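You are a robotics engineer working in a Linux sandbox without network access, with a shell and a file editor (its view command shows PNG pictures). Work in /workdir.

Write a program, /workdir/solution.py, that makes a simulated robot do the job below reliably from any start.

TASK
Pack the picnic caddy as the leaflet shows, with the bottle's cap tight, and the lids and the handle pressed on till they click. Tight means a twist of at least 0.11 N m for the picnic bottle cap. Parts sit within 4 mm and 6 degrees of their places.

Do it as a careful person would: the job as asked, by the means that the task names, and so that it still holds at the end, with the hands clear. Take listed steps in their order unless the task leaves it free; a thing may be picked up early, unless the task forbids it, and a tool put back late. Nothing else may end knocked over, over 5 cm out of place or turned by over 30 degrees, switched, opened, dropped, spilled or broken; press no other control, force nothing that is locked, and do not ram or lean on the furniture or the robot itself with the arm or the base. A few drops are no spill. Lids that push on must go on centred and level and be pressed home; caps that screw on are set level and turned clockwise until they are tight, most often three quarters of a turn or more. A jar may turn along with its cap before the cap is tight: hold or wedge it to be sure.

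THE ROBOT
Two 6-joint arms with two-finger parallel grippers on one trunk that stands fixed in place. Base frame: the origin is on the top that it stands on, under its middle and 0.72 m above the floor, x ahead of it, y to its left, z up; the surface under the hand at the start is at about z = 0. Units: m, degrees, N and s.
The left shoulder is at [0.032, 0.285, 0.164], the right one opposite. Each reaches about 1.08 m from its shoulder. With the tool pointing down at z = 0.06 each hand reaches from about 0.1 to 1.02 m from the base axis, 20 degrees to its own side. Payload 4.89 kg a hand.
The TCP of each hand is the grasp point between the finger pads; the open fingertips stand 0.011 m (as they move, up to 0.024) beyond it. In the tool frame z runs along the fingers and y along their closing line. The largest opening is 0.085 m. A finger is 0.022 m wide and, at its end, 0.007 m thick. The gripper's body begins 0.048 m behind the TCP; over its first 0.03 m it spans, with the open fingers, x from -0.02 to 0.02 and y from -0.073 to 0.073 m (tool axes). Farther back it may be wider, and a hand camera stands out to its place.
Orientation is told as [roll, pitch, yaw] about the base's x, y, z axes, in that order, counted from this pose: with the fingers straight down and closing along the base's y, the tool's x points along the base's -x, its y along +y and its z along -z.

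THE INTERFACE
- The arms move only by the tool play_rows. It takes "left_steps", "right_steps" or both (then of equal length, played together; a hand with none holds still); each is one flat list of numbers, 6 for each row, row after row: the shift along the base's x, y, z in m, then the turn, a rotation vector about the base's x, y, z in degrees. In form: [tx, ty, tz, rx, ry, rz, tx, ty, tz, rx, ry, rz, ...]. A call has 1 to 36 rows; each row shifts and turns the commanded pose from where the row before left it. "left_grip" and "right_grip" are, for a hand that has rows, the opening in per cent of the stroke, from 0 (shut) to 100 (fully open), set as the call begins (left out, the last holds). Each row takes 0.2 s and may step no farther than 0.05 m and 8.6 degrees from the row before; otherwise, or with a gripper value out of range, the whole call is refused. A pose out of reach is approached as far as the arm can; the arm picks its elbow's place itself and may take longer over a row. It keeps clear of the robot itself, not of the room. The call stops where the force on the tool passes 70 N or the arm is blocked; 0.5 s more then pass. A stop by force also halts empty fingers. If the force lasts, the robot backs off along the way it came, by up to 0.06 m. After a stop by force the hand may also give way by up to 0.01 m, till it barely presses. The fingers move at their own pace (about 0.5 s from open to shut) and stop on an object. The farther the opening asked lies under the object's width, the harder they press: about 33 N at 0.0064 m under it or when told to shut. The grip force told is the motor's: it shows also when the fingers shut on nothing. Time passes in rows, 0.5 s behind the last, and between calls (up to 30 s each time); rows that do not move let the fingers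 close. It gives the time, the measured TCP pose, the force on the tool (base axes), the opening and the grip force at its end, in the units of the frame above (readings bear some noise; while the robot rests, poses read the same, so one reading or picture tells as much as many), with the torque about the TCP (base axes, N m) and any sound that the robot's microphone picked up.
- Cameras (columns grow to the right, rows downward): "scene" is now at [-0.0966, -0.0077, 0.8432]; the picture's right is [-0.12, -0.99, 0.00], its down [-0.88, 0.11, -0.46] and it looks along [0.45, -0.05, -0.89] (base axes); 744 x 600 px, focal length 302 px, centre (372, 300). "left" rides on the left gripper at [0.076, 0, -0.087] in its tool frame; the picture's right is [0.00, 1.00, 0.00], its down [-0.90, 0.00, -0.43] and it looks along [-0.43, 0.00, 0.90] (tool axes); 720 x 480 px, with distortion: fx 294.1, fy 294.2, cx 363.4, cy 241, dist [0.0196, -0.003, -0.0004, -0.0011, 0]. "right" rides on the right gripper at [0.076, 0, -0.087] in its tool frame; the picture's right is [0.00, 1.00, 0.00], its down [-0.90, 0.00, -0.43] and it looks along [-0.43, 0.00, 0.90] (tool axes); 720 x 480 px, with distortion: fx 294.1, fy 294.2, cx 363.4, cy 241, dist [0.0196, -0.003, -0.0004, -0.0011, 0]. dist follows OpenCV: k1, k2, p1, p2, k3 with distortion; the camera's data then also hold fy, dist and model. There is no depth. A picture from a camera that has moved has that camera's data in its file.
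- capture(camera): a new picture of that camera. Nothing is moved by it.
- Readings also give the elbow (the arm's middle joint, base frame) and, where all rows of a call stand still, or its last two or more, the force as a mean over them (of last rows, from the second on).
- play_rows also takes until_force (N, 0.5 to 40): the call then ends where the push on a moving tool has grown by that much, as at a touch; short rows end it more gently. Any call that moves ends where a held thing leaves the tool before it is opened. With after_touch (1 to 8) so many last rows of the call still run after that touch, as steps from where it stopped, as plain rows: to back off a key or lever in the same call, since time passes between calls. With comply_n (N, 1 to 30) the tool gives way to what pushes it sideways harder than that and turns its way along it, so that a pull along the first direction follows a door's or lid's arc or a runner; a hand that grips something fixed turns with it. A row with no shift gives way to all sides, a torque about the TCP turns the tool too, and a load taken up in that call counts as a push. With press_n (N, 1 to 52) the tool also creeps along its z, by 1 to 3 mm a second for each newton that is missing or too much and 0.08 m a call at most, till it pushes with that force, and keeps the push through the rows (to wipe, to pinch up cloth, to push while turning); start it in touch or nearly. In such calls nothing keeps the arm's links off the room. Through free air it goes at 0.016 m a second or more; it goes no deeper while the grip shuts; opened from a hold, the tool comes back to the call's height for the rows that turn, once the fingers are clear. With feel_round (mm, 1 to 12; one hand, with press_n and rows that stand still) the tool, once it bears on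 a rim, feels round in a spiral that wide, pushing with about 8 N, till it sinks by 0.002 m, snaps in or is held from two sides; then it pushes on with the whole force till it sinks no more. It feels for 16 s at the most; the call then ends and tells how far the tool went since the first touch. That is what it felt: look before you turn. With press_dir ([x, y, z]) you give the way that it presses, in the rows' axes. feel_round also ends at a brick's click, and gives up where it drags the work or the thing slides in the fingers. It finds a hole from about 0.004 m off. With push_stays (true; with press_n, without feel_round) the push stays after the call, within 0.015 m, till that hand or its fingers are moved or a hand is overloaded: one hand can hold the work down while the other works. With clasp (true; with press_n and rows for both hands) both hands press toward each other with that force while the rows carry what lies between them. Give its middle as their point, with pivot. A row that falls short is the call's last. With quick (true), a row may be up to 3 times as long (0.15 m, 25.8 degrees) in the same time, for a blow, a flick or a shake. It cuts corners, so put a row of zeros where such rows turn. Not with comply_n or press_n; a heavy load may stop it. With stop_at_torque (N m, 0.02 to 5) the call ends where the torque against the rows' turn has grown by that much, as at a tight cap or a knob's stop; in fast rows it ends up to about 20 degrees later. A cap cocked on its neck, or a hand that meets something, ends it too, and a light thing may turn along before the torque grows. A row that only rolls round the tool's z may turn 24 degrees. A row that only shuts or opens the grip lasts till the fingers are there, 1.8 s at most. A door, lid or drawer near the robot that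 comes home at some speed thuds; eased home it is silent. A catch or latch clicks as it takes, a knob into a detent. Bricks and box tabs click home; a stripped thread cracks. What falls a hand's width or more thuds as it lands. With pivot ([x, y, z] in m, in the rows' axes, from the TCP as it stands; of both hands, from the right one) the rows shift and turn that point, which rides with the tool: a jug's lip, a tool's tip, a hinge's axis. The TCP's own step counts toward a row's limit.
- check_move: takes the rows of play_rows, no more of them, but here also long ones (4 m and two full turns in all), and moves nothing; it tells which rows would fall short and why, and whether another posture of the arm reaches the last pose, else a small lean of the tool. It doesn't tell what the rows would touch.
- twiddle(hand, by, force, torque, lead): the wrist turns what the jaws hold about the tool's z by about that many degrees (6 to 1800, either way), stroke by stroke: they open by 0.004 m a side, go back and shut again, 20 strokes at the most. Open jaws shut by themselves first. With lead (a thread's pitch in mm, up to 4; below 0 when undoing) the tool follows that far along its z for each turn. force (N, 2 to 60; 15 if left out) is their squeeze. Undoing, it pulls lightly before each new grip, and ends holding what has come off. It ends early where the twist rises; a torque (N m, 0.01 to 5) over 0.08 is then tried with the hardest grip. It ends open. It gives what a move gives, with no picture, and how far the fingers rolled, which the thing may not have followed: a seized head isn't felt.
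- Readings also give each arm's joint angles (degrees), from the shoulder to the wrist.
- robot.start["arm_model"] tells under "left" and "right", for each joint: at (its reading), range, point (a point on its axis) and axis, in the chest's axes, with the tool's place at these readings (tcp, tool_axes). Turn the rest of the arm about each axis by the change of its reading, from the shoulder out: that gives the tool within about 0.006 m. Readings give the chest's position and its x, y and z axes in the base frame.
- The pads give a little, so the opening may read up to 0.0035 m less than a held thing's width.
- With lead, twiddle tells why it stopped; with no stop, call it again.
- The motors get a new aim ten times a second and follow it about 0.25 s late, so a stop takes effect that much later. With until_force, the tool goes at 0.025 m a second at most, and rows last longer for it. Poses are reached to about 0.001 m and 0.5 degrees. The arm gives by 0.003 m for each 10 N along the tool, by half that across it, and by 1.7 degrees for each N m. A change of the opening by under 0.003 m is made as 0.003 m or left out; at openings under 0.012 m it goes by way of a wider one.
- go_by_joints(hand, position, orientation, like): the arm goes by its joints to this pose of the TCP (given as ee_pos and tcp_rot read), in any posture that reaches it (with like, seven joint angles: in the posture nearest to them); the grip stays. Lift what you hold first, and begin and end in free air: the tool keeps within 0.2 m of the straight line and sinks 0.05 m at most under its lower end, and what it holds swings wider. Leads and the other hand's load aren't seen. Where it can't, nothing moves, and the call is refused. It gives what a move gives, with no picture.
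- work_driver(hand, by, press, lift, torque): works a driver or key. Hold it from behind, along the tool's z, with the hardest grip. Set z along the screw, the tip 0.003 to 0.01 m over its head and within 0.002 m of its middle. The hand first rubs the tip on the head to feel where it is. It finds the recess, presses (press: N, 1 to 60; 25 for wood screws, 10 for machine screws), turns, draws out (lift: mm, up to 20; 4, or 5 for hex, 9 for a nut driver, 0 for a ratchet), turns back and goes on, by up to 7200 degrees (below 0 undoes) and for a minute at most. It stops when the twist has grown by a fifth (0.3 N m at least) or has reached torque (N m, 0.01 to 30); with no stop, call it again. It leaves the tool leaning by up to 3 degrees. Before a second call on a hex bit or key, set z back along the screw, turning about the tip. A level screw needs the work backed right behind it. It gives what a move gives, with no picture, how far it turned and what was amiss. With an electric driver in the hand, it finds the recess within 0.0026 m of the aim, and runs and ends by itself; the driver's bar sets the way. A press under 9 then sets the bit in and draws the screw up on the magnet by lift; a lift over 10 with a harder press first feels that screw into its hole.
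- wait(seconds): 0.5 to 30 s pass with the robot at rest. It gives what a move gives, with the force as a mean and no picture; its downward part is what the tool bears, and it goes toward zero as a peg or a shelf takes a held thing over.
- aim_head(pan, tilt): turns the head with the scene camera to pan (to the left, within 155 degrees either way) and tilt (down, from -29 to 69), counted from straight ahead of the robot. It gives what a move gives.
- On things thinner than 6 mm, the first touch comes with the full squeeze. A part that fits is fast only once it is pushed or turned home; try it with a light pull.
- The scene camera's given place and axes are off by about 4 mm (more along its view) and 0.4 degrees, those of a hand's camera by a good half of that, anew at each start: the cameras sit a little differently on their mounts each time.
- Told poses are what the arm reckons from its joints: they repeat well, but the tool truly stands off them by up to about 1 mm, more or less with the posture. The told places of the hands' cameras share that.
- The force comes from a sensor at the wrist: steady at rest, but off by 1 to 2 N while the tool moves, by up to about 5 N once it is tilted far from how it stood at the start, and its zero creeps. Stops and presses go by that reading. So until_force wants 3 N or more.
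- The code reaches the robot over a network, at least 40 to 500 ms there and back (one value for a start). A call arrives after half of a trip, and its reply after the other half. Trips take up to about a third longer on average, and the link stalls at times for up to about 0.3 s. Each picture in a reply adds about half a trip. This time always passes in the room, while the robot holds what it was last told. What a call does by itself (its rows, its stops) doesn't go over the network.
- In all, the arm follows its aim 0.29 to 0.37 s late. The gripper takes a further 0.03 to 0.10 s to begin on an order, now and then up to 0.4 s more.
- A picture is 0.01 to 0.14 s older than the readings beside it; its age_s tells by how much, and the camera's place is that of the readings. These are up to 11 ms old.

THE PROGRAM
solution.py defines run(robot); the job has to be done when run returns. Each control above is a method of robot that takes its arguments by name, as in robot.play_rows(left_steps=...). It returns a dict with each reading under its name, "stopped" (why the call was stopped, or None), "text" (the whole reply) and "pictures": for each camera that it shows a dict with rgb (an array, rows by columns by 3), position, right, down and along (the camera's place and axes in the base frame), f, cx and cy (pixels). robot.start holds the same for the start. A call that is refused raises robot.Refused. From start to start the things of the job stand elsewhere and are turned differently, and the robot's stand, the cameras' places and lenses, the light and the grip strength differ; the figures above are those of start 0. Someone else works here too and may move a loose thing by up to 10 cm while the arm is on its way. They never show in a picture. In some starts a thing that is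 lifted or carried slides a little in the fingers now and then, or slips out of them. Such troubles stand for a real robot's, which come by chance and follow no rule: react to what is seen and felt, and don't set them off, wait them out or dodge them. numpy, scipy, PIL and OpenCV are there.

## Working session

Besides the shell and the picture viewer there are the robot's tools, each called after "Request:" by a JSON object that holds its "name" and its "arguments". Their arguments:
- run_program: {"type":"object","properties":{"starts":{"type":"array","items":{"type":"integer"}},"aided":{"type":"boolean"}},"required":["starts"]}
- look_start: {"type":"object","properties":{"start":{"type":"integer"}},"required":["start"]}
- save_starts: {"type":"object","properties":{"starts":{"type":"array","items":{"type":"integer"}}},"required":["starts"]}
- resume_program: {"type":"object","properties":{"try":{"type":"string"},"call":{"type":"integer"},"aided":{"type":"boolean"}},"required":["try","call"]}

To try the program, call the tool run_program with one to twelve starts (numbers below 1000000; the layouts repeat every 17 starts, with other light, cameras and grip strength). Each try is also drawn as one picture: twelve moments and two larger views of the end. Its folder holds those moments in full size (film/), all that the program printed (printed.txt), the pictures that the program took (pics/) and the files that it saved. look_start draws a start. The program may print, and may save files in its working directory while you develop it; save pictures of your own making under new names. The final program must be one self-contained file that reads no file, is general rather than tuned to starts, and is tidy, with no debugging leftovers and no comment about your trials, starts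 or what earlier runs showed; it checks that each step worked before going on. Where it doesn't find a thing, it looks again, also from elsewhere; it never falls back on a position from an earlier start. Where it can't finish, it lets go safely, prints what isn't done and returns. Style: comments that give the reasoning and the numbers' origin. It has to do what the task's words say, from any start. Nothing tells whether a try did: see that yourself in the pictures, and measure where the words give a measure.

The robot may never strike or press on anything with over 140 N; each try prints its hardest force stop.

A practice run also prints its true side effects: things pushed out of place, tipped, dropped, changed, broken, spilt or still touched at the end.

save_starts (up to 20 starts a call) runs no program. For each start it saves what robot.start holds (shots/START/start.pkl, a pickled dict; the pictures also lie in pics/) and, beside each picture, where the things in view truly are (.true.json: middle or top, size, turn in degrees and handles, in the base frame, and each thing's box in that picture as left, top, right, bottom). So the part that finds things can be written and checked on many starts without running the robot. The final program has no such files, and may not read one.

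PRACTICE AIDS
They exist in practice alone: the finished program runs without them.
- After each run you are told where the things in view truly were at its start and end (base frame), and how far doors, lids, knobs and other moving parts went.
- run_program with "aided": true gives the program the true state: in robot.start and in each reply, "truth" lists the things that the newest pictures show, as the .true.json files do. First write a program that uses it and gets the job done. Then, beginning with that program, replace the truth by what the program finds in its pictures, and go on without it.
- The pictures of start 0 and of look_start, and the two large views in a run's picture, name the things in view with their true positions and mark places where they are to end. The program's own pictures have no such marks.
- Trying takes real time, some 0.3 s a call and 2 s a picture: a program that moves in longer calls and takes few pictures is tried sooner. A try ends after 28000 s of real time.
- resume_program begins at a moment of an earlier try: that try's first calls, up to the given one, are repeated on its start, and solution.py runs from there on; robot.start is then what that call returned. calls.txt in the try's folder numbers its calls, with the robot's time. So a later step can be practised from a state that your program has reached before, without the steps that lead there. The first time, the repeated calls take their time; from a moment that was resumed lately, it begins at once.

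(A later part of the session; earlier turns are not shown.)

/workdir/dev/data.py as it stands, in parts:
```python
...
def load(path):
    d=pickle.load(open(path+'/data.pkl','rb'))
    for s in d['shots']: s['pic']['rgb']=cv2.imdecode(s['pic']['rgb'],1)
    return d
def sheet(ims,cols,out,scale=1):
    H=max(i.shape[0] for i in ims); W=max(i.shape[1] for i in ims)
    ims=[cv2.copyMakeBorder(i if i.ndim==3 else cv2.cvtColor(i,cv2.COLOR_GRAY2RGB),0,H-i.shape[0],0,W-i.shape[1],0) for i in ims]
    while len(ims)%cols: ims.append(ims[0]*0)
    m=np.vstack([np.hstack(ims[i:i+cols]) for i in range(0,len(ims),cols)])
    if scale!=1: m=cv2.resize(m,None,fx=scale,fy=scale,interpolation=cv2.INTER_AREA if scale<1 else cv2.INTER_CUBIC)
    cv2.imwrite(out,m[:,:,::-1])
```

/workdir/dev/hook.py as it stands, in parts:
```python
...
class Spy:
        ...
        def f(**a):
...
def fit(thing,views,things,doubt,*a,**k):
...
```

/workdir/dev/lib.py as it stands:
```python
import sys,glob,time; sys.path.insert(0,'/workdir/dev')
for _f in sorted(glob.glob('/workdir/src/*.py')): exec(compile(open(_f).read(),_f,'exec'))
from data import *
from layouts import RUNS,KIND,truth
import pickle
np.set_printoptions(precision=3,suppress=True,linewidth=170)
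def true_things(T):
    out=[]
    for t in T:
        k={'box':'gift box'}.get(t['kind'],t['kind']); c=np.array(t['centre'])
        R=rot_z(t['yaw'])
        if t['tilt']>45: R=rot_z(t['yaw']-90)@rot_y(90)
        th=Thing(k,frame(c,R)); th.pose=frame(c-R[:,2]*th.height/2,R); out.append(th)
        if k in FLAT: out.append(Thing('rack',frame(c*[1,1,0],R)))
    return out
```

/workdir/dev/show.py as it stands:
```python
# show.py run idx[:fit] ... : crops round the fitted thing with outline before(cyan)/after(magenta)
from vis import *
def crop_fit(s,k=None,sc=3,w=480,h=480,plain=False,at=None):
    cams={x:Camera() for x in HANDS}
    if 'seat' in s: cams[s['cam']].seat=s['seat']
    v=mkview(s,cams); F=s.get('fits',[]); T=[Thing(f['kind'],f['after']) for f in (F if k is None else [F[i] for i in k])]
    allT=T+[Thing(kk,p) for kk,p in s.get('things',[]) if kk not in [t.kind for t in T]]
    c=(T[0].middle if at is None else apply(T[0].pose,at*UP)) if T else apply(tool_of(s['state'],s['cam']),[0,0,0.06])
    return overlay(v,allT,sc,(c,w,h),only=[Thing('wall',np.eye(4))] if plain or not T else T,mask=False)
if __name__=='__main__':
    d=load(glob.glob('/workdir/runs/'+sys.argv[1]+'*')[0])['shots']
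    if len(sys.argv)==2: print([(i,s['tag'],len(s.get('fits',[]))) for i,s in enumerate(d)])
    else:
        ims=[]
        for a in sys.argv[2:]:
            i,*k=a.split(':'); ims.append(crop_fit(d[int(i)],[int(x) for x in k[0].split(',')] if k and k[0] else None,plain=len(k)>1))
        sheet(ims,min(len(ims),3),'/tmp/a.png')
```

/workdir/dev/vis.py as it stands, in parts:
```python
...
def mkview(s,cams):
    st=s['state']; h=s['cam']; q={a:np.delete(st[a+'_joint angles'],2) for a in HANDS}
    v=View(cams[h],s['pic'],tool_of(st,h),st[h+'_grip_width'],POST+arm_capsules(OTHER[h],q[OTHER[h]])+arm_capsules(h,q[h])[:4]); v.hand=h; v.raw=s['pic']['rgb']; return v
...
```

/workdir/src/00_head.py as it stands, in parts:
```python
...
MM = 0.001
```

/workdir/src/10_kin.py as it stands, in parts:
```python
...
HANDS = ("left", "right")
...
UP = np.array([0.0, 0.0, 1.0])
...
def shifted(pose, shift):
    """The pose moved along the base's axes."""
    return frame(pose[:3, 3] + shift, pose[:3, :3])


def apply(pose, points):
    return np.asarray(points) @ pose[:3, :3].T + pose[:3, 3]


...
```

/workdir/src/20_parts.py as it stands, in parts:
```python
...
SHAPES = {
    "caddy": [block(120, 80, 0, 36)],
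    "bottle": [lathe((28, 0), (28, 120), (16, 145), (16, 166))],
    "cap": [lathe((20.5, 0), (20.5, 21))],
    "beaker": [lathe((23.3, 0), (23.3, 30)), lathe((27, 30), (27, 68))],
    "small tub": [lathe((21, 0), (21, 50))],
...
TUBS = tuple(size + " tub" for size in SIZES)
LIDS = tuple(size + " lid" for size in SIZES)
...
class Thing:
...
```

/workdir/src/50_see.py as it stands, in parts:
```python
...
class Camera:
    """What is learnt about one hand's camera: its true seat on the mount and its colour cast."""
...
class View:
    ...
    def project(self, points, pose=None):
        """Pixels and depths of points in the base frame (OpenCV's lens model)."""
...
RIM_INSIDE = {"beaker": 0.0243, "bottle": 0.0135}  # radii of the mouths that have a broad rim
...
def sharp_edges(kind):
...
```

```bash
cd /workdir && W=170 ./lgs 016 | cut -c1-190
```

```text
== step 4 call 135
== spoon
 plan right lean 0 cost 0.74
 fit spoon d=[-0.01 0.18 -0.03] r=[-1.63 -0. 0.69] share=0.59 n=65 err=[-1.1 -0.1 0.4]
 fit spoon d=[-0. 0.25 -0.] r=[0.18 0. -0.1] share=0.59 n=65 err=[-0.8 -0.1 0.4]
 fit spoon d=[0.19 0.81 0.01] r=[-0.17 0.02 0.01] share=0.72 n=36 err=[0.2 0.5 0.6]
 fit caddy d=[-0.08 0.13 -0.15] r=[0. 0. 0.] share=0.97 n=181 err=[-1.3 -0.8 -0.3]
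 fit spoon d=[-0. 0.28 0.01] r=[-0.19 -0.04 -0.] share=0.61 n=38 err=[-1. 1.1 0.1]
 fit caddy d=[0.1 -0.32 -0.01] r=[0. 0. -0.02] share=0.94 n=178 err=[-1.1 -0.5 -0.3]
#151 t=337 r n=23 {until_force: 4} p=[235.2 -150.5 135.8] F=[-0.4 0. 0.3] w=5.6/39  row 20  
 short [-0.43 0.36 -0.03]
 true [(caddy, [0.289, -0.135, 0.018], 130.0, 0, [0.0, 0.036]), (spoon, [0.236, -0.151, 0.074], 130.0, 1, [0.006, 0.143])]
 fit caddy d=[-0.12 0.23 0.04] r=[0. 0. 0.02] share=0.94 n=179 err=[-1.2 -0.7 -0.2]
 fit spoon d=[0.02 0.56 -0.] r=[-0.46 0.01 -0.02] share=0.37 n=60 err=[-1. 0.6 0.3]
== step 5 call 155
== fork
 plan right lean 0 cost 0.81
 fit fork d=[-0.03 0.43 -0.] r=[-0.59 -0. 5.22] share=0.73 n=50 err=[0.1 -0. -1.]
 fit fork d=[0. 0.18 -0.] r=[0.17 0. 0.91] share=0.79 n=51 err=[0.3 -0. -1.]
 fit fork d=[-0.14 -0.9 0.] r=[0.39 -0.05 -0.] share=0.28 n=36 err=[-0.8 0. -0.5]
 fit caddy d=[-0.26 0.07 0.1] r=[0. 0. -0.03] share=0.95 n=186 err=[-1.1 -1. -0.1]
 fit fork d=[-0.87 -0.75 -0.02] r=[0.42 0.06 -0.] share=0.22 n=36 err=[-0.1 -0.5 -0.5]
 fit caddy d=[0.01 -0.02 0.08] r=[0. 0. -0.02] share=0.94 n=172 err=[-1. -1. -0.1]
#169 t=368 r n=24 {until_force: 4} p=[262.8 -184.2 168.1] F=[-0.4 0.8 0.5] w=4.0/37  row 6 
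 short [-1.54 -0.72 29.71]
 true [(caddy, [0.289, -0.135, 0.018], 130.0, 0, [0.0, 0.036]), (fork, [0.263, -0.185, 0.104], 131.0, 1, [0.036, 0.173])]
 fit fork d=[0.17 -0.94 0.] r=[0.71 0.06 -0.] share=0.15 n=33 err=[-0.5 0.6 -0.3]
 fit caddy d=[0.1 -0.13 0.01] r=[0. 0. -0.01] share=0.93 n=170 err=[-1. -0.8 -0.1]
 fit fork d=[-0.07 -1. 0.] r=[0.48 -0.02 -0.] share=0.22 n=35 err=[-1.5 0.1 -0.8]
 fit caddy d=[0.11 0.08 -0.09] r=[0. 0. 0.05] share=0.93 n=179 err=[-1.1 -0.8 -0.1]
#176 t=378 r n=24 {until_force: 4} p=[264.2 -184.6 138.5] F=[-0.6 0.4 1.] w=4.0/37  row 21  
 short [0.45 0.08 0.45]
 true [(caddy, [0.289, -0.135, 0.018], 130.0, 0, [0.0, 0.036]), (fork, [0.265, -0.185, 0.075], 130.0, 1, [0.006, 0.143])]
 fit caddy d=[-0.23 -0.17 0.07] r=[0. 0. -0.04] share=0.94 n=179 err=[-0.9 -0.8 -0.1]
 fit fork d=[0.01 -0.43 -0.] r=[0.36 0. 0.01] share=0.38 n=39 err=[-0.7 -0.6 -1.1]
== step 6 call 180
== small tub
 plan left lean 0 cost 2.5
 fit small tub d=[-0.05 -0.55 0.] r=[0. 0. 0.] share=0.69 n=70 err=[-1.1 -1. 0.]
 fit small tub d=[-0.26 -0.23 0.] r=[0. 0. 0.] share=0.69 n=70 err=[-1.3 -1.3 0.]
 fit small tub d=[-1.16 -1.58 0.01] r=[0. -0. 0.] share=0.36 n=47 err=[-1.1 0.5 -0.3]
 fit small tub d=[-4.83 -1.14 3.69] r=[0. 1.46 0.] share=0.67 n=49 err=[-1.3 -3.2 -4.]
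 fit caddy d=[-0.15 0.73 0.02] r=[0. 0. 0.1] share=0.88 n=175 err=[-1.3 -1.4 -0.1]
 fit small tub d=[-0.24 -0.24 0.] r=[0. -0.01 0.] share=0.66 n=50 err=[-1.3 -3.4 -4.1]
 fit small tub d=[-1.5 -0.25 1.1] r=[0. -0.99 0.] share=0.66 n=50 err=[-1.6 -4.7 -5.1]
 fit caddy d=[0.13 0.03 0.13] r=[0. 0. -0.] share=0.87 n=155 err=[-1.4 -1.3 0.1]
#195 t=414 l n=23 {until_force: 4} p=[373.7 -164.6 93.2] F=[-0.5 -0.4 -0.5] w=41.6/24  row 8 (left hand): the force on the tool chang
 short [-0.2 -0.42 24.98]
 true [(caddy, [0.289, -0.135, 0.018], 130.0, 0, [0.0, 0.036]), (small tub, [0.373, -0.167, 0.06], 89.0, 2, [0.034, 0.085])]
 fit small tub d=[0.14 0.04 0.04] r=[0. 0.01 0.] share=0.65 n=48 err=[-1. -3.6 -3.5]
 fit small tub d=[-1.13 -0.04 1.23] r=[0. -0.83 0.] share=0.65 n=49 err=[-1.3 -4.8 -4.7]
 fit caddy d=[-0.02 -0.19 -0.07] r=[0. 0. 0.01] share=0.85 n=150 err=[-1.3 -1.2 -0.]
 fit small tub d=[0.18 -0.49 0.02] r=[0. -0.01 -0.] share=0.65 n=51 err=[-1.3 -3.6 -4.]
 fit small tub d=[-1.44 -0.5 1.44] r=[0. -1.24 -0.] share=0.67 n=51 err=[-1.6 -5.2 -5.4]
 fit caddy d=[0.26 0.14 -0.09] r=[0. 0. 0.02] share=0.89 n=154 err=[-1.5 -1.1 -0.1]
#202 t=424 l n=23 {until_force: 4} p=[373.9 -164.4 65.1] F=[-0.3 -0.5 0.5] w=41.6/24  row 22 d 
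 short [-0.05 0.09 -3.]
 true [(caddy, [0.289, -0.134, 0.018], 131.0, 0, [0.0, 0.036]), (small tub, [0.374, -0.166, 0.031], 89.0, 1, [0.006, 0.057])]
 fit caddy d=[0.38 -0.61 0.] r=[0. 0. 0.36] share=0.81 n=169 err=[-1.3 -1.4 -0.1]
 fit small tub d=[0.56 -1.02 -0.03] r=[0.01 0. 0.] share=0.39 n=54 err=[0.4 -0.9 -0.1]
== step 7 call 206
== medium tub
 plan left lean 0 cost 1.35
 fit medium tub d=[-0.14 -1.63 0.] r=[0. 0. 0.] share=0.79 n=72 err=[-0.7 -1.2 0.]
 fit medium tub d=[0.18 0.2 0.] r=[0. 0. 0.] share=0.79 n=72 err=[-0.6 -1. 0.]
 fit medium tub d=[0.47 0.06 0.02] r=[-0. 0.01 0.] share=0.35 n=50 err=[-1. -0.5 -0.3]
 fit medium tub d=[-2.29 0.78 2.9] r=[0. 0.95 0.] share=0.55 n=51 err=[-2.6 -2.9 -3.2]
 fit caddy d=[-0.28 -0.16 -0.11] r=[0. 0. 0.02] share=0.76 n=144 err=[-1. -1.5 -0.2]
 fit medium tub d=[0.25 0.08 0.02] r=[0. 0. 0.] share=0.38 n=51 err=[-2.5 -2.3 -3.3]
 fit medium tub d=[0.23 0.09 0.08] r=[-0. 0.02 0.] share=0.38 n=51 err=[-2.5 -2.3 -3.3]
 fit caddy d=[-0.02 -0.12 0.32] r=[0. 0. -0.01] share=0.73 n=141 err=[-0.9 -1.5 0.1]
#220 t=452 l n=23 {until_force: 4} p=[322.3 -105.4 98.1] F=[-1.1 -0.4 -0.6] w=47.9/28  row 8 (left hand): the force on the tool chang
 short [-0.28 -0.06 24.89]
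 true [(caddy, [0.289, -0.134, 0.018], 131.0, 0, [0.0, 0.036]), (medium tub, [0.323, -0.105, 0.064], 88.0, 1, [0.034, 0.095])]
 fit medium tub d=[0.69 0. 0.04] r=[0. 0. 0.] share=0.37 n=51 err=[-2.7 -2. -3.7]
 fit medium tub d=[0.33 0.01 0.44] r=[-0. -0.16 -0.] share=0.38 n=51 err=[-3. -2.3 -4.1]
 fit caddy d=[0.22 0. -0.32] r=[0. 0. 0.02] share=0.75 n=141 err=[-1.1 -1.3 -0.2]
 fit medium tub d=[-0.08 0.34 -0.01] r=[0. -0.01 -0.] share=0.38 n=50 err=[-3. -2.5 -3.6]
 fit medium tub d=[-0.17 0.34 -0.05] r=[-0. -0.2 0.] share=0.38 n=50 err=[-3. -2.5 -3.5]
 fit caddy d=[-0.14 0.3 0.18] r=[0. 0. -0.03] share=0.74 n=141 err=[-1.2 -1.6 -0.]
#227 t=459 l n=23 {until_force: 4} p=[322.7 -105.1 98.8] F=[-1.3 -0.4 0.4] w=47.9/29  row 8 d 
 short [0.31 -0.04 25.77]
 true [(caddy, [0.289, -0.134, 0.018], 131.0, 0, [0.0, 0.036]), (medium tub, [0.323, -0.105, 0.065], 88.0, 1, [0.034, 0.096])]
#229 t=479 l n=3 {press_n: 10,  feel_round: 3} p=[319.8 -106.7 68.] F=[2. 0.8 6.5] w=47.2/23 {the left tool went since the fir
 short [-2.22 -1.69 -5.04]
 true [(caddy, [0.288, -0.132, 0.018], 130.0, 0, [0.0, 0.036]), (medium tub, [0.321, -0.106, 0.036], 97.0, 0, [0.006, 0.066])]
 fit caddy d=[1.92 -0.84 -0.13] r=[0. 0. -0.61] share=0.81 n=167 err=[-0.8 -1.6 -0.1]
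 fit medium tub d=[1.57 0.34 0.01] r=[-0.01 0.03 0.] share=0.40 n=56 err=[-2.3 -0.6 -0.1]
== step 8 call 233
== large tub
 plan left lean 0 cost 1.28
 fit large tub d=[0.29 -0.89 0.] r=[0. 0. 0.] share=0.41 n=76 err=[0.3 -2. 0.]
 fit large tub d=[-0.43 0.44 0.] r=[0. 0. 0.] share=0.10 n=76 err=[-9.1 -78.6 0.]
SETBACK the large tub is not where it was
 plan left lean 0 cost 1.45
 fit large tub d=[0.26 -0.45 0.] r=[0. 0. 0.] share=0.84 n=75 err=[-0.9 -0.9 0.]
 fit large tub d=[0.12 0.54 0.] r=[0. 0. 0.] share=0.84 n=75 err=[-0.8 -0.4 0.]
 fit large tub d=[-0.55 -0.04 -0.11] r=[0. -0.05 0.] share=0.59 n=51 err=[-0.6 -0.8 -0.4]
 fit large tub d=[-2.53 0.01 2.92] r=[0. 0.95 0.] share=0.60 n=54 err=[-1.2 -2.6 -3.4]
 fit caddy d=[-0.12 -0.43 -0.02] r=[0. 0. 0.02] share=0.79 n=110 err=[-0.4 -1.4 -0.2]
 fit large tub d=[-1.79 0.05 0.02] r=[-0. 0.03 -0.] share=0.35 n=51 err=[-1.1 -1.9 -0.5]
 fit large tub d=[-2.66 -0.23 2.87] r=[0. 0.95 -0.] share=0.44 n=55 err=[-1.7 -2.6 -3.4]
 fit caddy d=[0.07 0.03 0.03] r=[0. 0. 0.03] share=0.69 n=90 err=[-0.5 -1.4 -0.1]
#262 t=542 l n=24 {until_force: 4} p=[270.7 -43. 77.1] F=[-0.4 0.3 0.5] w=53.1/24  row 21 d 
 short [0.21 0.08 0.23]
 true [(caddy, [0.288, -0.132, 0.018], 130.0, 0, [0.0, 0.036]), (large tub, [0.27, -0.042, 0.041], 85.0, 1, [0.006, 0.077])]
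 fit caddy d=[0. -0.18 0.09] r=[0. 0. 0.01] share=0.77 n=156 err=[-0.3 -1.3 -0.]
 fit large tub d=[-0.21 -0.01 -0.01] r=[0. -0. -0.] share=0.36 n=60 err=[-0.6 -2.3 -0.]
== step 9 call 266
== small lid
 plan right lean 0 cost 2.21
 fit small lid d=[1.41 0.55 0.] r=[0. 0. 0.] share=0.79 n=58 err=[-0. -0.1 -0.5]
 fit small lid d=[0.18 0.25 0.] r=[0. 0. 0.] share=0.73 n=58 err=[0.2 0.2 -0.5]
 fit small lid d=[-0.58 -0.05 0.02] r=[0. 0. 0.] share=0.55 n=40 err=[-0.3 -0.8 -0.]
 fit small lid d=[-1.29 -0.16 0.79] r=[-0. -0.37 0.] share=0.59 n=41 err=[-1. -0.7 -0.8]
 fit caddy d=[0.7 -0.34 -0.15] r=[0. 0. -0.13] share=0.76 n=129 err=[-0.5 -0.5 -0.2]
 fit small tub d=[-0.58 1.93 0.02] r=[-0.03 -0.01 0.] share=0.50 n=35 err=[-2.1 0.8 -0.2]
 fit small lid d=[-0.32 0.12 0.02] r=[-0. 0. 0.] share=0.56 n=40 err=[-0.1 -0.1 -0.5]
 fit small lid d=[4.08 0.18 -2.39] r=[-0. -7.12 0.] share=0.53 n=41 err=[4.2 -0.2 2.]
 fit caddy d=[-0.18 -0.09 0.15] r=[0. 0. -0.05] share=0.78 n=107 err=[-0.3 -0.6 -0.]
#282 t=584 r n=11 {until_force: 4} p=[371.2 -165.6 72.3] F=[-0.5 -0.2 1.8] w=48.8/28  row 10 (right hand): the force on the tool chang
 short [0.31 0.45 -2.88]
 true [(small tub, [0.372, -0.166, 0.031], 88.0, 0, [0.006, 0.056]), (small lid, [0.372, -0.166, 0.054], 174.0, 0, [0.047, 0.06])]
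#284 t=586 r n=6 {press_n: 10, } p=[371.2 -165.2 72.] F=[-0.7 -0.5 9.] w=48.8/28 [-0.97 -0.6 8.27]
 short [0.35 0.85 -3.18]
 true [(small lid, [0.372, -0.165, 0.053], 174.0, 0, [0.047, 0.06])]
#286 t=588 r n=6 {press_n: 20, } p=[371.7 -165.2 70.6] F=[-1.8 -1.3 19.4] w=48.8/28 {heard: snap} [-2.51 -1.09 17.64]
 short [0.9 0.8 -4.58]
 true [(small lid, [0.372, -0.165, 0.052], 174.0, 0, [0.046, 0.059])]
 fit caddy d=[0.04 0.14 -0.09] r=[0. 0. 0.1] share=0.78 n=143 err=[-0.5 -0.7 -0.1]
 fit small lid d=[-0.66 -0.71 -0.01] r=[0. -0.01 0.] share=0.33 n=58 err=[-0.4 -0.6 3.4]
== step 10 call 290
== medium lid
 plan left lean 0 cost 1.77
 fit medium lid d=[0.85 -0.01 0.] r=[0. 0. 0.] share=0.66 n=58 err=[-0.5 -0.5 -0.5]
 fit medium lid d=[0.11 -0.02 0.] r=[0. 0. 0.] share=0.64 n=58 err=[-0.4 -0.5 -0.5]
 fit medium lid d=[-1.34 0.41 0.01] r=[0. 0.01 0.] share=0.46 n=42 err=[-0.3 -1.4 -0.7]
 fit medium lid d=[-1.76 0.03 0.75] r=[0. 0.93 0.] share=0.69 n=42 err=[-0.8 -1.7 -1.5]
 fit caddy d=[-0.46 0.77 -0.08] r=[0. 0. 0.06] share=0.67 n=113 err=[-0.8 -1.5 -0.2]
 fit medium tub d=[-0.97 1.98 0.01] r=[-0.04 -0.02 0.] share=0.49 n=36 err=[-1. -2.3 -0.2]
 fit medium lid d=[0.46 0.29 0.01] r=[0. -0. -0.] share=0.67 n=42 err=[-0.8 -1.8 -1.]
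 fit medium lid d=[0.23 0.27 0.32] r=[0. -0.31 0.] share=0.66 n=42 err=[-0.8 -2. -1.3]
 fit caddy d=[0. -0.14 0.03] r=[0. 0. -0.01] share=0.62 n=121 err=[-0.7 -1.4 -0.2]
#305 t=626 l n=12 {until_force: 4} p=[320.5 -106.4 76.4] F=[-0.4 0.4 0.1] w=54.8/25 
 short [0.14 0.25 -8.19]
 true [(medium tub, [0.321, -0.106, 0.036], 97.0, 0, [0.006, 0.066]), (medium lid, [0.321, -0.106, 0.068], -56.0, 1, [0.061, 0.075])]
#307 t=628 l n=6 {press_n: 10, } p=[321.1 -106.7 72.2] F=[-1.2 2.2 10.1] w=54.8/25 [-1.06 1.83 8.13]
 short [0.65 -0.08 -12.39]
 true [(medium lid, [0.321, -0.107, 0.064], -56.0, 0, [0.057, 0.07])]
#309 t=630 l n=6 {press_n: 20, } p=[321.3 -106.8 70.1] F=[-0.8 5.5 16.2] w=54.8/25 {heard: snap} [-1.48 4.61 16.89]
 short [1.06 -0.21 -14.49]
 true [(medium lid, [0.321, -0.107, 0.062], -56.0, 0, [0.056, 0.069])]
 fit caddy d=[-0.16 -0.14 0.01] r=[0. 0. 0.01] share=0.68 n=140 err=[-0.5 -1.5 -0.2]
 fit medium lid d=[-1.64 0.29 -0.03] r=[-0. -0.01 0.] share=0.30 n=58 err=[-0.1 -0.7 3.3]
== step 11 call 313
== large lid
 plan right lean 0 cost 2.36
 fit large lid d=[1.05 0.91 0.] r=[0. 0. 0.] share=0.73 n=58 err=[-0.7 -0.4 -0.5]
 fit large lid d=[0.25 -0.21 0.] r=[0. 0. 0.] share=0.68 n=58 err=[-0.4 -0.6 -0.5]
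SETBACK the large lid is not as it seemed: the fingers met something
 plan right lean 0 cost 2.35
 fit large lid d=[0.48 0.5 0.] r=[0. 0. 0.] share=0.68 n=58 err=[-0.4 -0.5 -0.5]
 fit large lid d=[-0.18 0.06 0.] r=[0. 0. 0.] share=0.71 n=58 err=[-0.5 -0.5 -0.5]
SETBACK the large lid is not as it seemed: the fingers met something
 plan right lean 0 cost 2.35
 fit large lid d=[0.17 0.25 0.] r=[0. 0. 0.] share=0.73 n=58 err=[-0.6 -0.6 -0.5]
 fit large lid d=[0.11 0.21 0.] r=[0. 0. 0.] share=0.69 n=58 err=[-0.5 -0.4 -0.5]
SETBACK the large lid is not as it seemed: the fingers met something
```

```bash
cd /workdir && ./lg 016 | grep -v " off \|capture\|fit " | sed -n '/^#30[0-9]/p;/^#28[0-5]/p;/^#32[0-9]/p'; python dev/show.py 016
```

```text
#281 t=582 r n=5 {until_force: 8} p=[370.8 -165.8 86.9] F=[-0.5 0.3 0.2] T=[-0.05 -0.07 -0.02] w=48.8/28 
#282 t=584 r n=11 {until_force: 4} p=[371.2 -165.6 72.3] F=[-0.5 -0.2 1.8] T=[0.02 -0.08 -0.02] w=48.8/28 STOP stopped in row 10 (right hand): the force on the tool change 
#284 t=586 r n=6 {press_n: 10, press_dir: [0, 0, -1]} p=[371.2 -165.2 72.] F=[-0.7 -0.5 9.] T=[-0.02 -0.07 -0.02] w=48.8/28 [-0.97 -0.6 8.27]
#300 t=618 l n=16 p=[319.8 -106.2 144.8] F=[-0.3 0.3 0.] T=[-0.06 -0.04 -0.02] w=54.8/32 
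#302 t=620 l n=8 p=[320.5 -106.4 106.3] F=[0. 0. 0.1] T=[-0.01 -0.02 -0.03] w=54.8/32 
#304 t=622 l n=5 {until_force: 8} p=[320.7 -106.4 96.9] F=[-0.6 0.4 0.4] T=[-0.08 -0.14 -0.01] w=54.8/32 
#305 t=626 l n=12 {until_force: 4} p=[320.5 -106.4 76.4] F=[-0.4 0.4 0.1] T=[-0.04 -0.09 -0.02] w=54.8/25 
#307 t=628 l n=6 {press_n: 10, press_dir: [0, 0, -1]} p=[321.1 -106.7 72.2] F=[-1.2 2.2 10.1] T=[0.04 0.07 -0.01] w=54.8/25 [-1.06 1.83 8.13]
#309 t=630 l n=6 {press_n: 20, press_dir: [0, 0, -1]} p=[321.3 -106.8 70.1] F=[-0.8 5.5 16.2] T=[-0.01 -0.1 -0.04] w=54.8/25 {heard: snap} [-1.48 4.61 16.89]
#320 t=654 r n=9 {until_force: 6, right_grip: 97.647} p=[233.6 441.1 32.3] F=[-0.9 0.1 0.4] T=[-0.01 -0.12 -0.01] w=85.1/0 {right hand out of reach, approached as far as the arm can: "row 7 (row 7: the arm would meet the
#321 t=655 l n=2 {left_grip: 92.588} p=[270.9 304.2 699.6] F=[0. 0.3 0.] T=[-0.02 -0.04 -0.04] w=78.9/0 
#322 t=656 r n=2 {right_grip: 100.0} p=[233.6 441.1 32.4] F=[-0.8 0.2 0.5] T=[-0.03 -0.12 0.] w=85.1/0 
#323 t=658 r n=6 p=[233.7 441.2 86.7] F=[-1.1 -0.1 -0.1] T=[0.01 -0.17 -0.03] w=85.1/0 
#324 t=661 r n=10 p=[202. 285.4 250.2] F=[-0.7 -0.2 0.4] T=[0.03 -0.09 -0.02] w=85.1/0 
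#326 t=669 r n=35 p=[202.7 286. 299.8] F=[-1. 0. 0.5] T=[0. -0.15 0.01] w=85.1/0 
#328 t=678 r n=36 p=[259.4 250.6 273.8] F=[-0.5 0.1 0.] T=[-0.01 -0.08 -0.01] w=85.1/0 
#329 t=679 r n=4 p=[202.6 285.5 249.8] F=[-0.3 0.1 0.1] T=[-0.01 -0.05 -0.02] w=85.1/0 
[(0, 'spoon', 1), (1, 'spoon', 1), (2, 'spoon', 2), (3, 'spoon', 2), (4, 'spoon', 0), (5, 'spoon', 2), (6, 'fork', 1), (7, 'fork', 1), (8, 'fork', 2), (9, 'fork', 2), (10, 'fork', 0), (11, 'fork', 2), (12, 'fork', 2), (13, 'fork', 0), (14, 'fork', 2), (15, 'small tub', 1), (16, 'small tub', 1), (17, 'small tub', 3), (18, 'small tub', 3), (19, 'small tub', 0), (20, 'small tub', 3), (21, 'small tub', 3), (22, 'small tub', 0), (23, 'small tub', 2), (24, 'medium tub', 1), (25, 'medium tub', 1), (26, 'medium tub', 3), (27, 'medium tub', 3), (28, 'medium tub', 0), (29, 'medium tub', 3), (30, 'medium tub', 3), (31, 'medium tub', 0), (32, 'medium tub', 0), (33, 'medium tub', 2), (34, 'large tub', 1), (35, 'large tub', 1), (36, 'large tub', 0), (37, 'large tub', 0), (38, 'large tub', 0), (39, 'large tub', 1), (40, 'large tub', 1), (41, 'large tub', 3), (42, 'large tub', 3), (43, 'large tub', 0), (44, 'large tub', 2), (45, 'small lid', 1), (46, 'small lid', 1), (47, 'small lid', 4), (48, 'small lid', 3), (49, 'small lid', 0), (50, 'small lid', 0), (51, 'small lid', 0), (52, 'small lid', 2), (53, 'medium lid', 1), (54, 'medium lid', 1), (55, 'medium lid', 4), (56, 'medium lid', 3), (57, 'medium lid', 0), (58, 'medium lid', 0), (59, 'medium lid', 0), (60, 'medium lid', 2), (61, 'large lid', 1), (62, 'large lid', 1), (63, 'large lid', 0), (64, 'large lid', 0), (65, 'large lid', 0), (66, 'large lid', 1), (67, 'large lid', 1), (68, 'large lid', 0), (69, 'large lid', 0), (70, 'large lid', 0), (71, 'large lid', 1), (72, 'large lid', 1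)]
```

```bash
cd /workdir && grep -h "^#320" runs/016_start15/log.txt | cut -c150-900; python dev/show.py 016 56:0 57::p 58::p 26:0 26:1 17:1
```

```text
 out of reach, approached as far as the arm can': "row 7 (row 7: the arm would meet the robot's body; short by 0.005 m and 0.0 degrees)"} 
```

View /tmp/a.png

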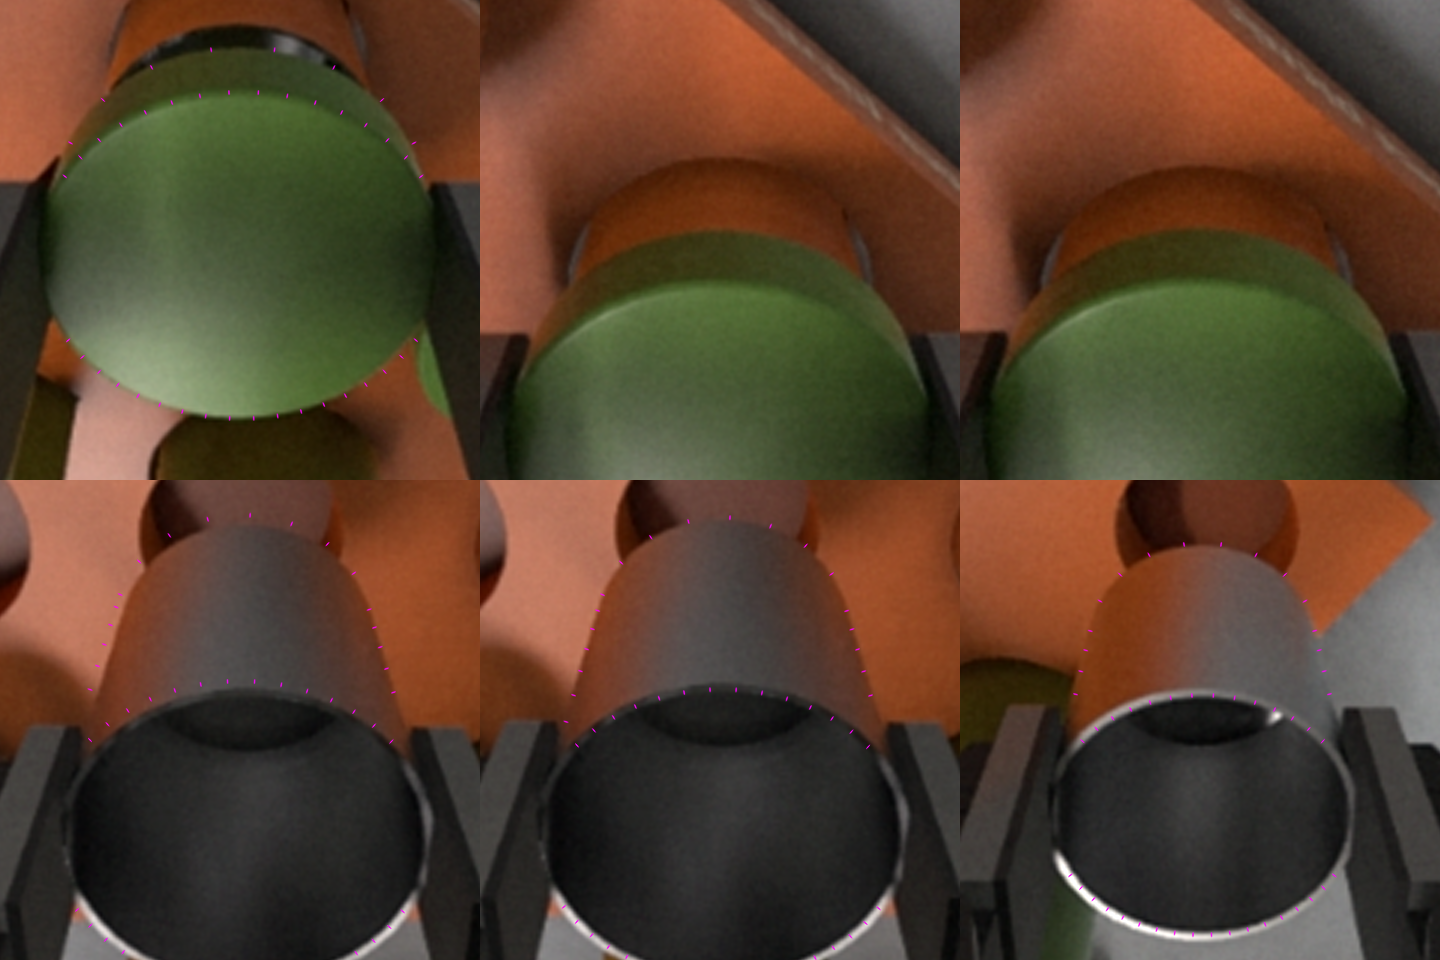

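```bash
cd /workdir && cat > dev/polar.py <<'E'
# polar.py run shot:fit ... : polar pictures round the top edge and the foot edge of a fitted round thing (r = R-4..R+4 mm, 10 px/mm)
from vis import *
def polar(s,k,z,R,span=4):
    cams={x:Camera() for x in HANDS}; cams[s['cam']].seat=s['seat']; v=mkview(s,cams); f=s['fits'][k]; P=f['after']
    eye=np.linalg.inv(P)@v.pose; a0=np.arctan2(eye[1,3],eye[0,3])
    a=a0+np.radians(np.arange(-180,180,0.75)); r=(R+np.arange(span,-span,-0.1))*MM
    pts=np.stack([r[:,None]*np.cos(a),r[:,None]*np.sin(a),z*MM+0*r[:,None]*a],-1)
    px=v.project(apply(P,pts))[0].astype(np.float32)
    im=np.clip(cv2.remap(v.rgb,px,None,cv2.INTER_CUBIC).clip(0)**0.7*130,0,255).astype(np.uint8)
    for i in range(0,len(r),10): im[i,::12]=(255,0,255) if i==span*10 else (0,255,255)
    return cv2.copyMakeBorder(im,0,4,0,4,0)
if __name__=='__main__':
    ims=[]
    for a in sys.argv[1:]:
        run,i,k=a.split(':'); d=load(glob.glob('/workdir/runs/'+run+'*')[0])['shots']; s=d[int(i)]; S=SHAPES[s['fits'][int(k)]['kind']]
        ims+=[polar(s,int(k),S[-1].z[-1]/MM,S[-1].half_x[-1]/MM),polar(s,int(k),0,S[0].half_x[0]/MM)]
    sheet(ims,2,'/tmp/a.png',1.4)
E
export OMP_NUM_THREADS=1; python dev/show.py 014; python dev/polar.py 016:16:0 016:25:0 016:40:0 016:46:0 016:54:0 016:62:0
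```

```text
[(0, 'cap', 1), (1, 'cap', 1), (2, 'cap', 4), (3, 'cap', 0), (4, 'cap', 0), (5, 'cap', 0), (6, 'cap', 0), (7, 'cap', 0), (8, 'cap', 0), (9, 'cap', 0), (10, 'cap', 0), (11, 'cap', 0), (12, 'cap', 2), (13, 'beaker', 1), (14, 'beaker', 1), (15, 'beaker', 3), (16, 'beaker', 0), (17, 'beaker', 2), (18, 'beaker', 1), (19, 'beaker', 1), (20, 'beaker', 4), (21, 'beaker', 0), (22, 'beaker', 2), (23, 'spoon', 1), (24, 'spoon', 1), (25, 'spoon', 1), (26, 'spoon', 1), (27, 'spoon', 3), (28, 'spoon', 0), (29, 'spoon', 2), (30, 'fork', 1), (31, 'fork', 1), (32, 'fork', 3), (33, 'fork', 0), (34, 'fork', 2), (35, 'small tub', 1), (36, 'small tub', 1)]
```

View /tmp/a.png

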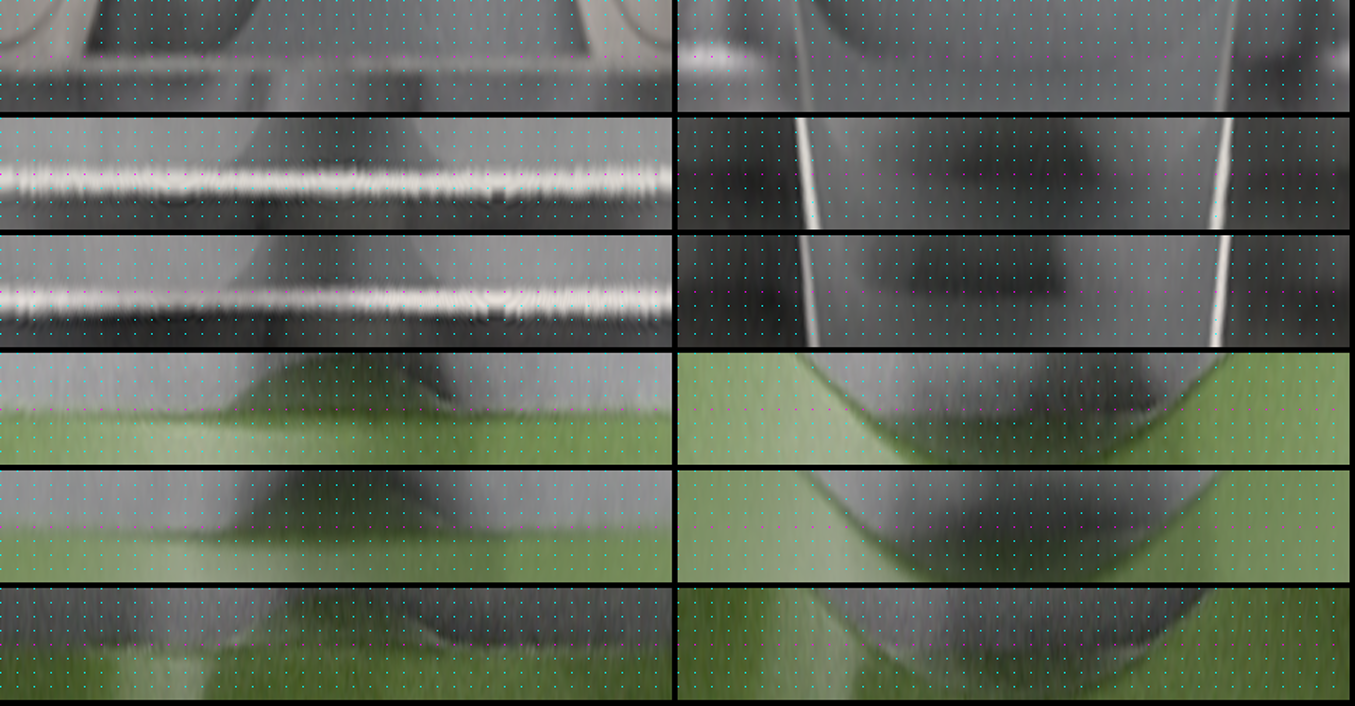

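```bash
cd /workdir && cat > dev/t_hand.py <<'E'
# repeatability of in-hand fits from perturbed starts; error relative to the caddy's error in the same picture (tool axes)
from vis import *
rng=np.random.default_rng(0)
def cases(runs,kinds):
    for run in runs:
        for i,s in enumerate(load(glob.glob('/workdir/runs/'+run+'*')[0])['shots']):
            F=s.get('fits',[])
            if len(F)>=2 and F[0]['kind']==s['tag'] and F[0]['kind'] in kinds and s['truth'] and F[0]['n']: yield run,i,s
def test(runs,kinds,reaches=(6,4,2,1.5),wide=True):
    for run,i,s in cases(runs,kinds):
        cams={x:Camera() for x in HANDS}; cams[s['cam']].seat=s['seat']; v=mkview(s,cams); F=s['fits']; f=F[0]; B=f['basis']; k=f['kind']
        T=[Thing(kk,p) for kk,p in s['things']]; me=min([t for t in T if t.kind==k],key=lambda t:np.linalg.norm(t.pose-f['after'])); T.remove(me)
        C=[g for g in F if g['kind']=='caddy'][0]; cerr=apply(C['after'],0.018*UP)-[t for t in s['truth'] if t['kind']=='caddy'][0]['centre']
        tc=min([np.array(t['centre']) for t in s['truth'] if t['kind']==k],key=lambda c:np.linalg.norm(c-me.middle))+cerr*[1,1,0]
        P0=shifted(f['before'],tc-apply(f['before'],me.height/2*UP)); E=[];S=[];W=[];SW=[]
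        for j in range(8):
            th=Thing(k,shifted(P0,B[:3,:3]@(rng.normal(size=3)*[1.0,0.8,0])*MM))
            P,sh,n=fit(th,[v],T,f['doubt'],reaches,B); E.append((apply(P,th.height/2*UP)-tc)@B[:3,:3]/MM); S.append(sh)
            if wide and th.is_round:
                P,sh,n=fit(th,[v],T,np.maximum(f['doubt'],[4,0,4,0,5,0]),(14,9,6,4,2,1.5),B); W.append((apply(P,th.height/2*UP)-tc)@B[:3,:3]/MM); SW.append(sh)
        np.set_printoptions(precision=1,floatmode='fixed',sign=' ')
        print(run,i,k,'near',np.median(E,0),'sd',np.std(E,0)[:2],f'sh {np.min(S):.2f}-{np.max(S):.2f}',*(('| wide',np.median(W,0),'sd',np.std(W,0),f'gain {np.max(np.array(SW)-S):.2f}') if W else ()))
if __name__=='__main__':
    test(['016'],TUBS)
    RIM_INSIDE.update({'small tub':0.0197,'medium tub':0.0227,'large tub':0.0257}); sharp_edges.cache_clear(); print()
    test(['016'],TUBS)
    print(); test(['016','014'],LIDS+('cap','beaker','fork','spoon'))
E
export OMP_NUM_THREADS=1 OPENBLAS_NUM_THREADS=1; python dev/t_hand.py
```

```text
016 17 small tub near [-0.2  0.2  0.0] sd [ 0.4  0.5] sh 0.35-0.43 | wide [-1.9  0.2  4.2] sd [ 0.1  0.0  0.1] gain 0.33
016 18 small tub near [ 1.0 -0.3  0.1] sd [ 0.4  0.5] sh 0.41-0.56 | wide [-2.0  0.4  4.2] sd [ 0.1  0.1  0.1] gain 0.25
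016 20 small tub near [ 0.5 -0.6  0.0] sd [ 0.3  0.9] sh 0.42-0.57 | wide [-2.6  0.6  3.9] sd [ 0.1  0.1  0.1] gain 0.23
016 21 small tub near [ 0.9 -0.6  0.1] sd [ 0.3  0.7] sh 0.41-0.57 | wide [-2.6  0.6  4.3] sd [ 0.1  0.1  0.1] gain 0.25
016 26 medium tub near [ 0.5  0.1  0.0] sd [ 0.5  0.5] sh 0.33-0.53 | wide [-2.1  0.0  3.2] sd [ 0.1  0.1  0.1] gain 0.22
016 27 medium tub near [ 0.3 -0.4  0.1] sd [ 0.0  0.1] sh 0.35-0.38 | wide [-1.3 -0.3  3.0] sd [ 0.2  0.1  0.1] gain 0.03
016 29 medium tub near [ 0.6 -0.2  0.1] sd [ 0.0  0.3] sh 0.27-0.30 | wide [-1.7 -0.5  3.8] sd [ 0.0  0.0  0.0] gain 0.10
016 30 medium tub near [ 0.2 -0.5  0.0] sd [ 0.4  0.5] sh 0.27-0.38 | wide [-1.6 -0.4  3.2] sd [ 0.1  0.1  0.1] gain 0.12
016 41 large tub near [-0.2 -0.0  0.0] sd [ 0.4  0.5] sh 0.27-0.58 | wide [-1.4 -0.4  3.4] sd [ 0.1  0.1  0.1] gain 0.33
016 42 large tub near [-0.4 -0.3  0.0] sd [ 0.2  0.5] sh 0.25-0.29 | wide [-1.5 -0.7  3.2] sd [ 0.5  0.1  1.1] gain 0.18

016 17 small tub near [ 0.9  0.1 -0.0] sd [ 0.0  0.0] sh 0.68-0.69 | wide [ 1.0 -0.5  1.1] sd [ 1.6  0.5  1.7] gain -0.07
016 18 small tub near [ 0.7  0.3  0.1] sd [ 0.0  0.1] sh 0.58-0.59 | wide [-1.9  0.4  4.1] sd [ 0.1  0.1  0.1] gain -0.01
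016 20 small tub near [ 0.0  0.5  0.1] sd [ 0.0  0.0] sh 0.59-0.60 | wide [-2.5  0.6  3.9] sd [ 0.1  0.0  0.1] gain -0.01
016 21 small tub near [ 0.4  0.5  0.1] sd [ 0.0  0.0] sh 0.59-0.60 | wide [-2.4  0.6  4.2] sd [ 0.1  0.0  0.1] gain -0.01
016 26 medium tub near [ 0.1  0.1 -0.1] sd [ 0.0  0.0] sh 0.56-0.57 | wide [-1.0 -0.0  2.1] sd [ 0.4  0.1  0.4] gain -0.09
016 27 medium tub near [ 0.3 -0.4  0.1] sd [ 0.0  0.0] sh 0.32-0.33 | wide [-0.5 -0.4  1.2] sd [ 0.4  0.3  1.0] gain 0.01
016 29 medium tub near [ 0.7 -0.6  0.1] sd [ 0.3  0.2] sh 0.24-0.29 | wide [-0.6 -0.6  1.3] sd [ 0.1  0.0  0.1] gain 0.11
016 30 medium tub near [ 0.2 -0.4  0.1] sd [ 0.0  0.1] sh 0.32-0.34 | wide [-0.5 -0.5  0.7] sd [ 0.3  0.2  0.5] gain 0.03
016 41 large tub near [ 0.9 -0.4  0.1] sd [ 0.0  0.0] sh 0.66-0.67 | wide [-1.3 -0.3  3.4] sd [ 0.9  0.4  0.9] gain -0.15
016 42 large tub near [-0.3 -0.2  0.0] sd [ 0.1  0.5] sh 0.24-0.29 | wide [-0.4 -0.8  1.0] sd [ 0.0  0.1  0.1] gain 0.14

016 2 spoon near [-0.2 -1.6  0.0] sd [ 0.7  0.2] sh 0.52-0.73
016 3 spoon near [-0.5 -0.7  0.0] sd [ 0.8  0.3] sh 0.36-0.62
016 8 fork near [ 0.4  0.6  0.0] sd [ 0.1  0.1] sh 0.26-0.32
016 9 fork near [ 0.4  0.6  0.0] sd [ 0.5  0.1] sh 0.19-0.22
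016 11 fork near [-0.7  0.7  0.0] sd [ 0.6  0.2] sh 0.20-0.24
016 12 fork near [-0.1  0.1  0.0] sd [ 1.0  0.3] sh 0.16-0.24
016 47 small lid near [ 0.2  0.2  0.1] sd [ 0.0  0.0] sh 0.55-0.60 | wide [-0.6  0.1  0.8] sd [ 1.7  0.1  1.1] gain 0.08
016 48 small lid near [ 0.6 -0.3  0.0] sd [ 0.0  0.1] sh 0.50-0.53 | wide [-0.3 -0.3  0.3] sd [ 2.3  0.2  1.1] gain 0.03
016 55 medium lid near [ 0.4  0.4  0.0] sd [ 0.1  0.2] sh 0.35-0.42 | wide [-0.2  0.0  1.5] sd [ 0.1  0.1  0.1] gain 0.32
016 56 medium lid near [ 0.2  0.2  0.1] sd [ 0.0  0.1] sh 0.57-0.60 | wide [-0.4 -0.0  1.0] sd [ 0.1  0.1  0.1] gain 0.08
014 2 cap near [-0.7 -0.7  1.4] sd [ 0.0  0.1] sh 0.74-0.86 | wide [-0.7 -0.7  1.4] sd [ 0.1  0.2  0.3] gain 0.10
014 15 beaker near [ 0.2  0.2  0.9] sd [ 0.8  0.0] sh 0.56-0.74 | wide [-0.8  0.3  3.8] sd [ 1.0  0.9  0.7] gain -0.05
014 20 beaker near [-0.7 -0.3  0.4] sd [ 0.0  0.0] sh 0.83-0.83 | wide [-0.7 -0.3  0.4] sd [ 1.2  0.6  1.8] gain 0.00
014 27 spoon near [-0.6 -0.9 -0.5] sd [ 0.4  0.1] sh 0.47-0.57
014 32 fork near [-0.3 -0.9 -0.1] sd [ 0.5  0.6] sh 0.01-0.27
```

```bash
cd /workdir && sed -i 's/^RIM_INSIDE = .*/# Inner radii of the open rims: without them a fit takes a rim'"'"'s inner edge for its outer one.\nRIM_INSIDE = {"beaker": 0.0243, "bottle": 0.0135, "small tub": 0.0197, "medium tub": 0.0227, "large tub": 0.0257}/' src/50_see.py && cat > /tmp/s.py <<'E'
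import sys; sys.path.insert(0,'/workdir/dev')
from show import *
d=load('/workdir/runs/016_start15')['shots']
sheet([crop_fit(d[i],[0],sc=5,w=300,h=760,at=0.035,plain=p) for i,p in ((3,0),(8,0),(9,0),(9,1),(12,0))],5,'/tmp/a.png')
E
python /tmp/s.py
```

```text
(no output)
```

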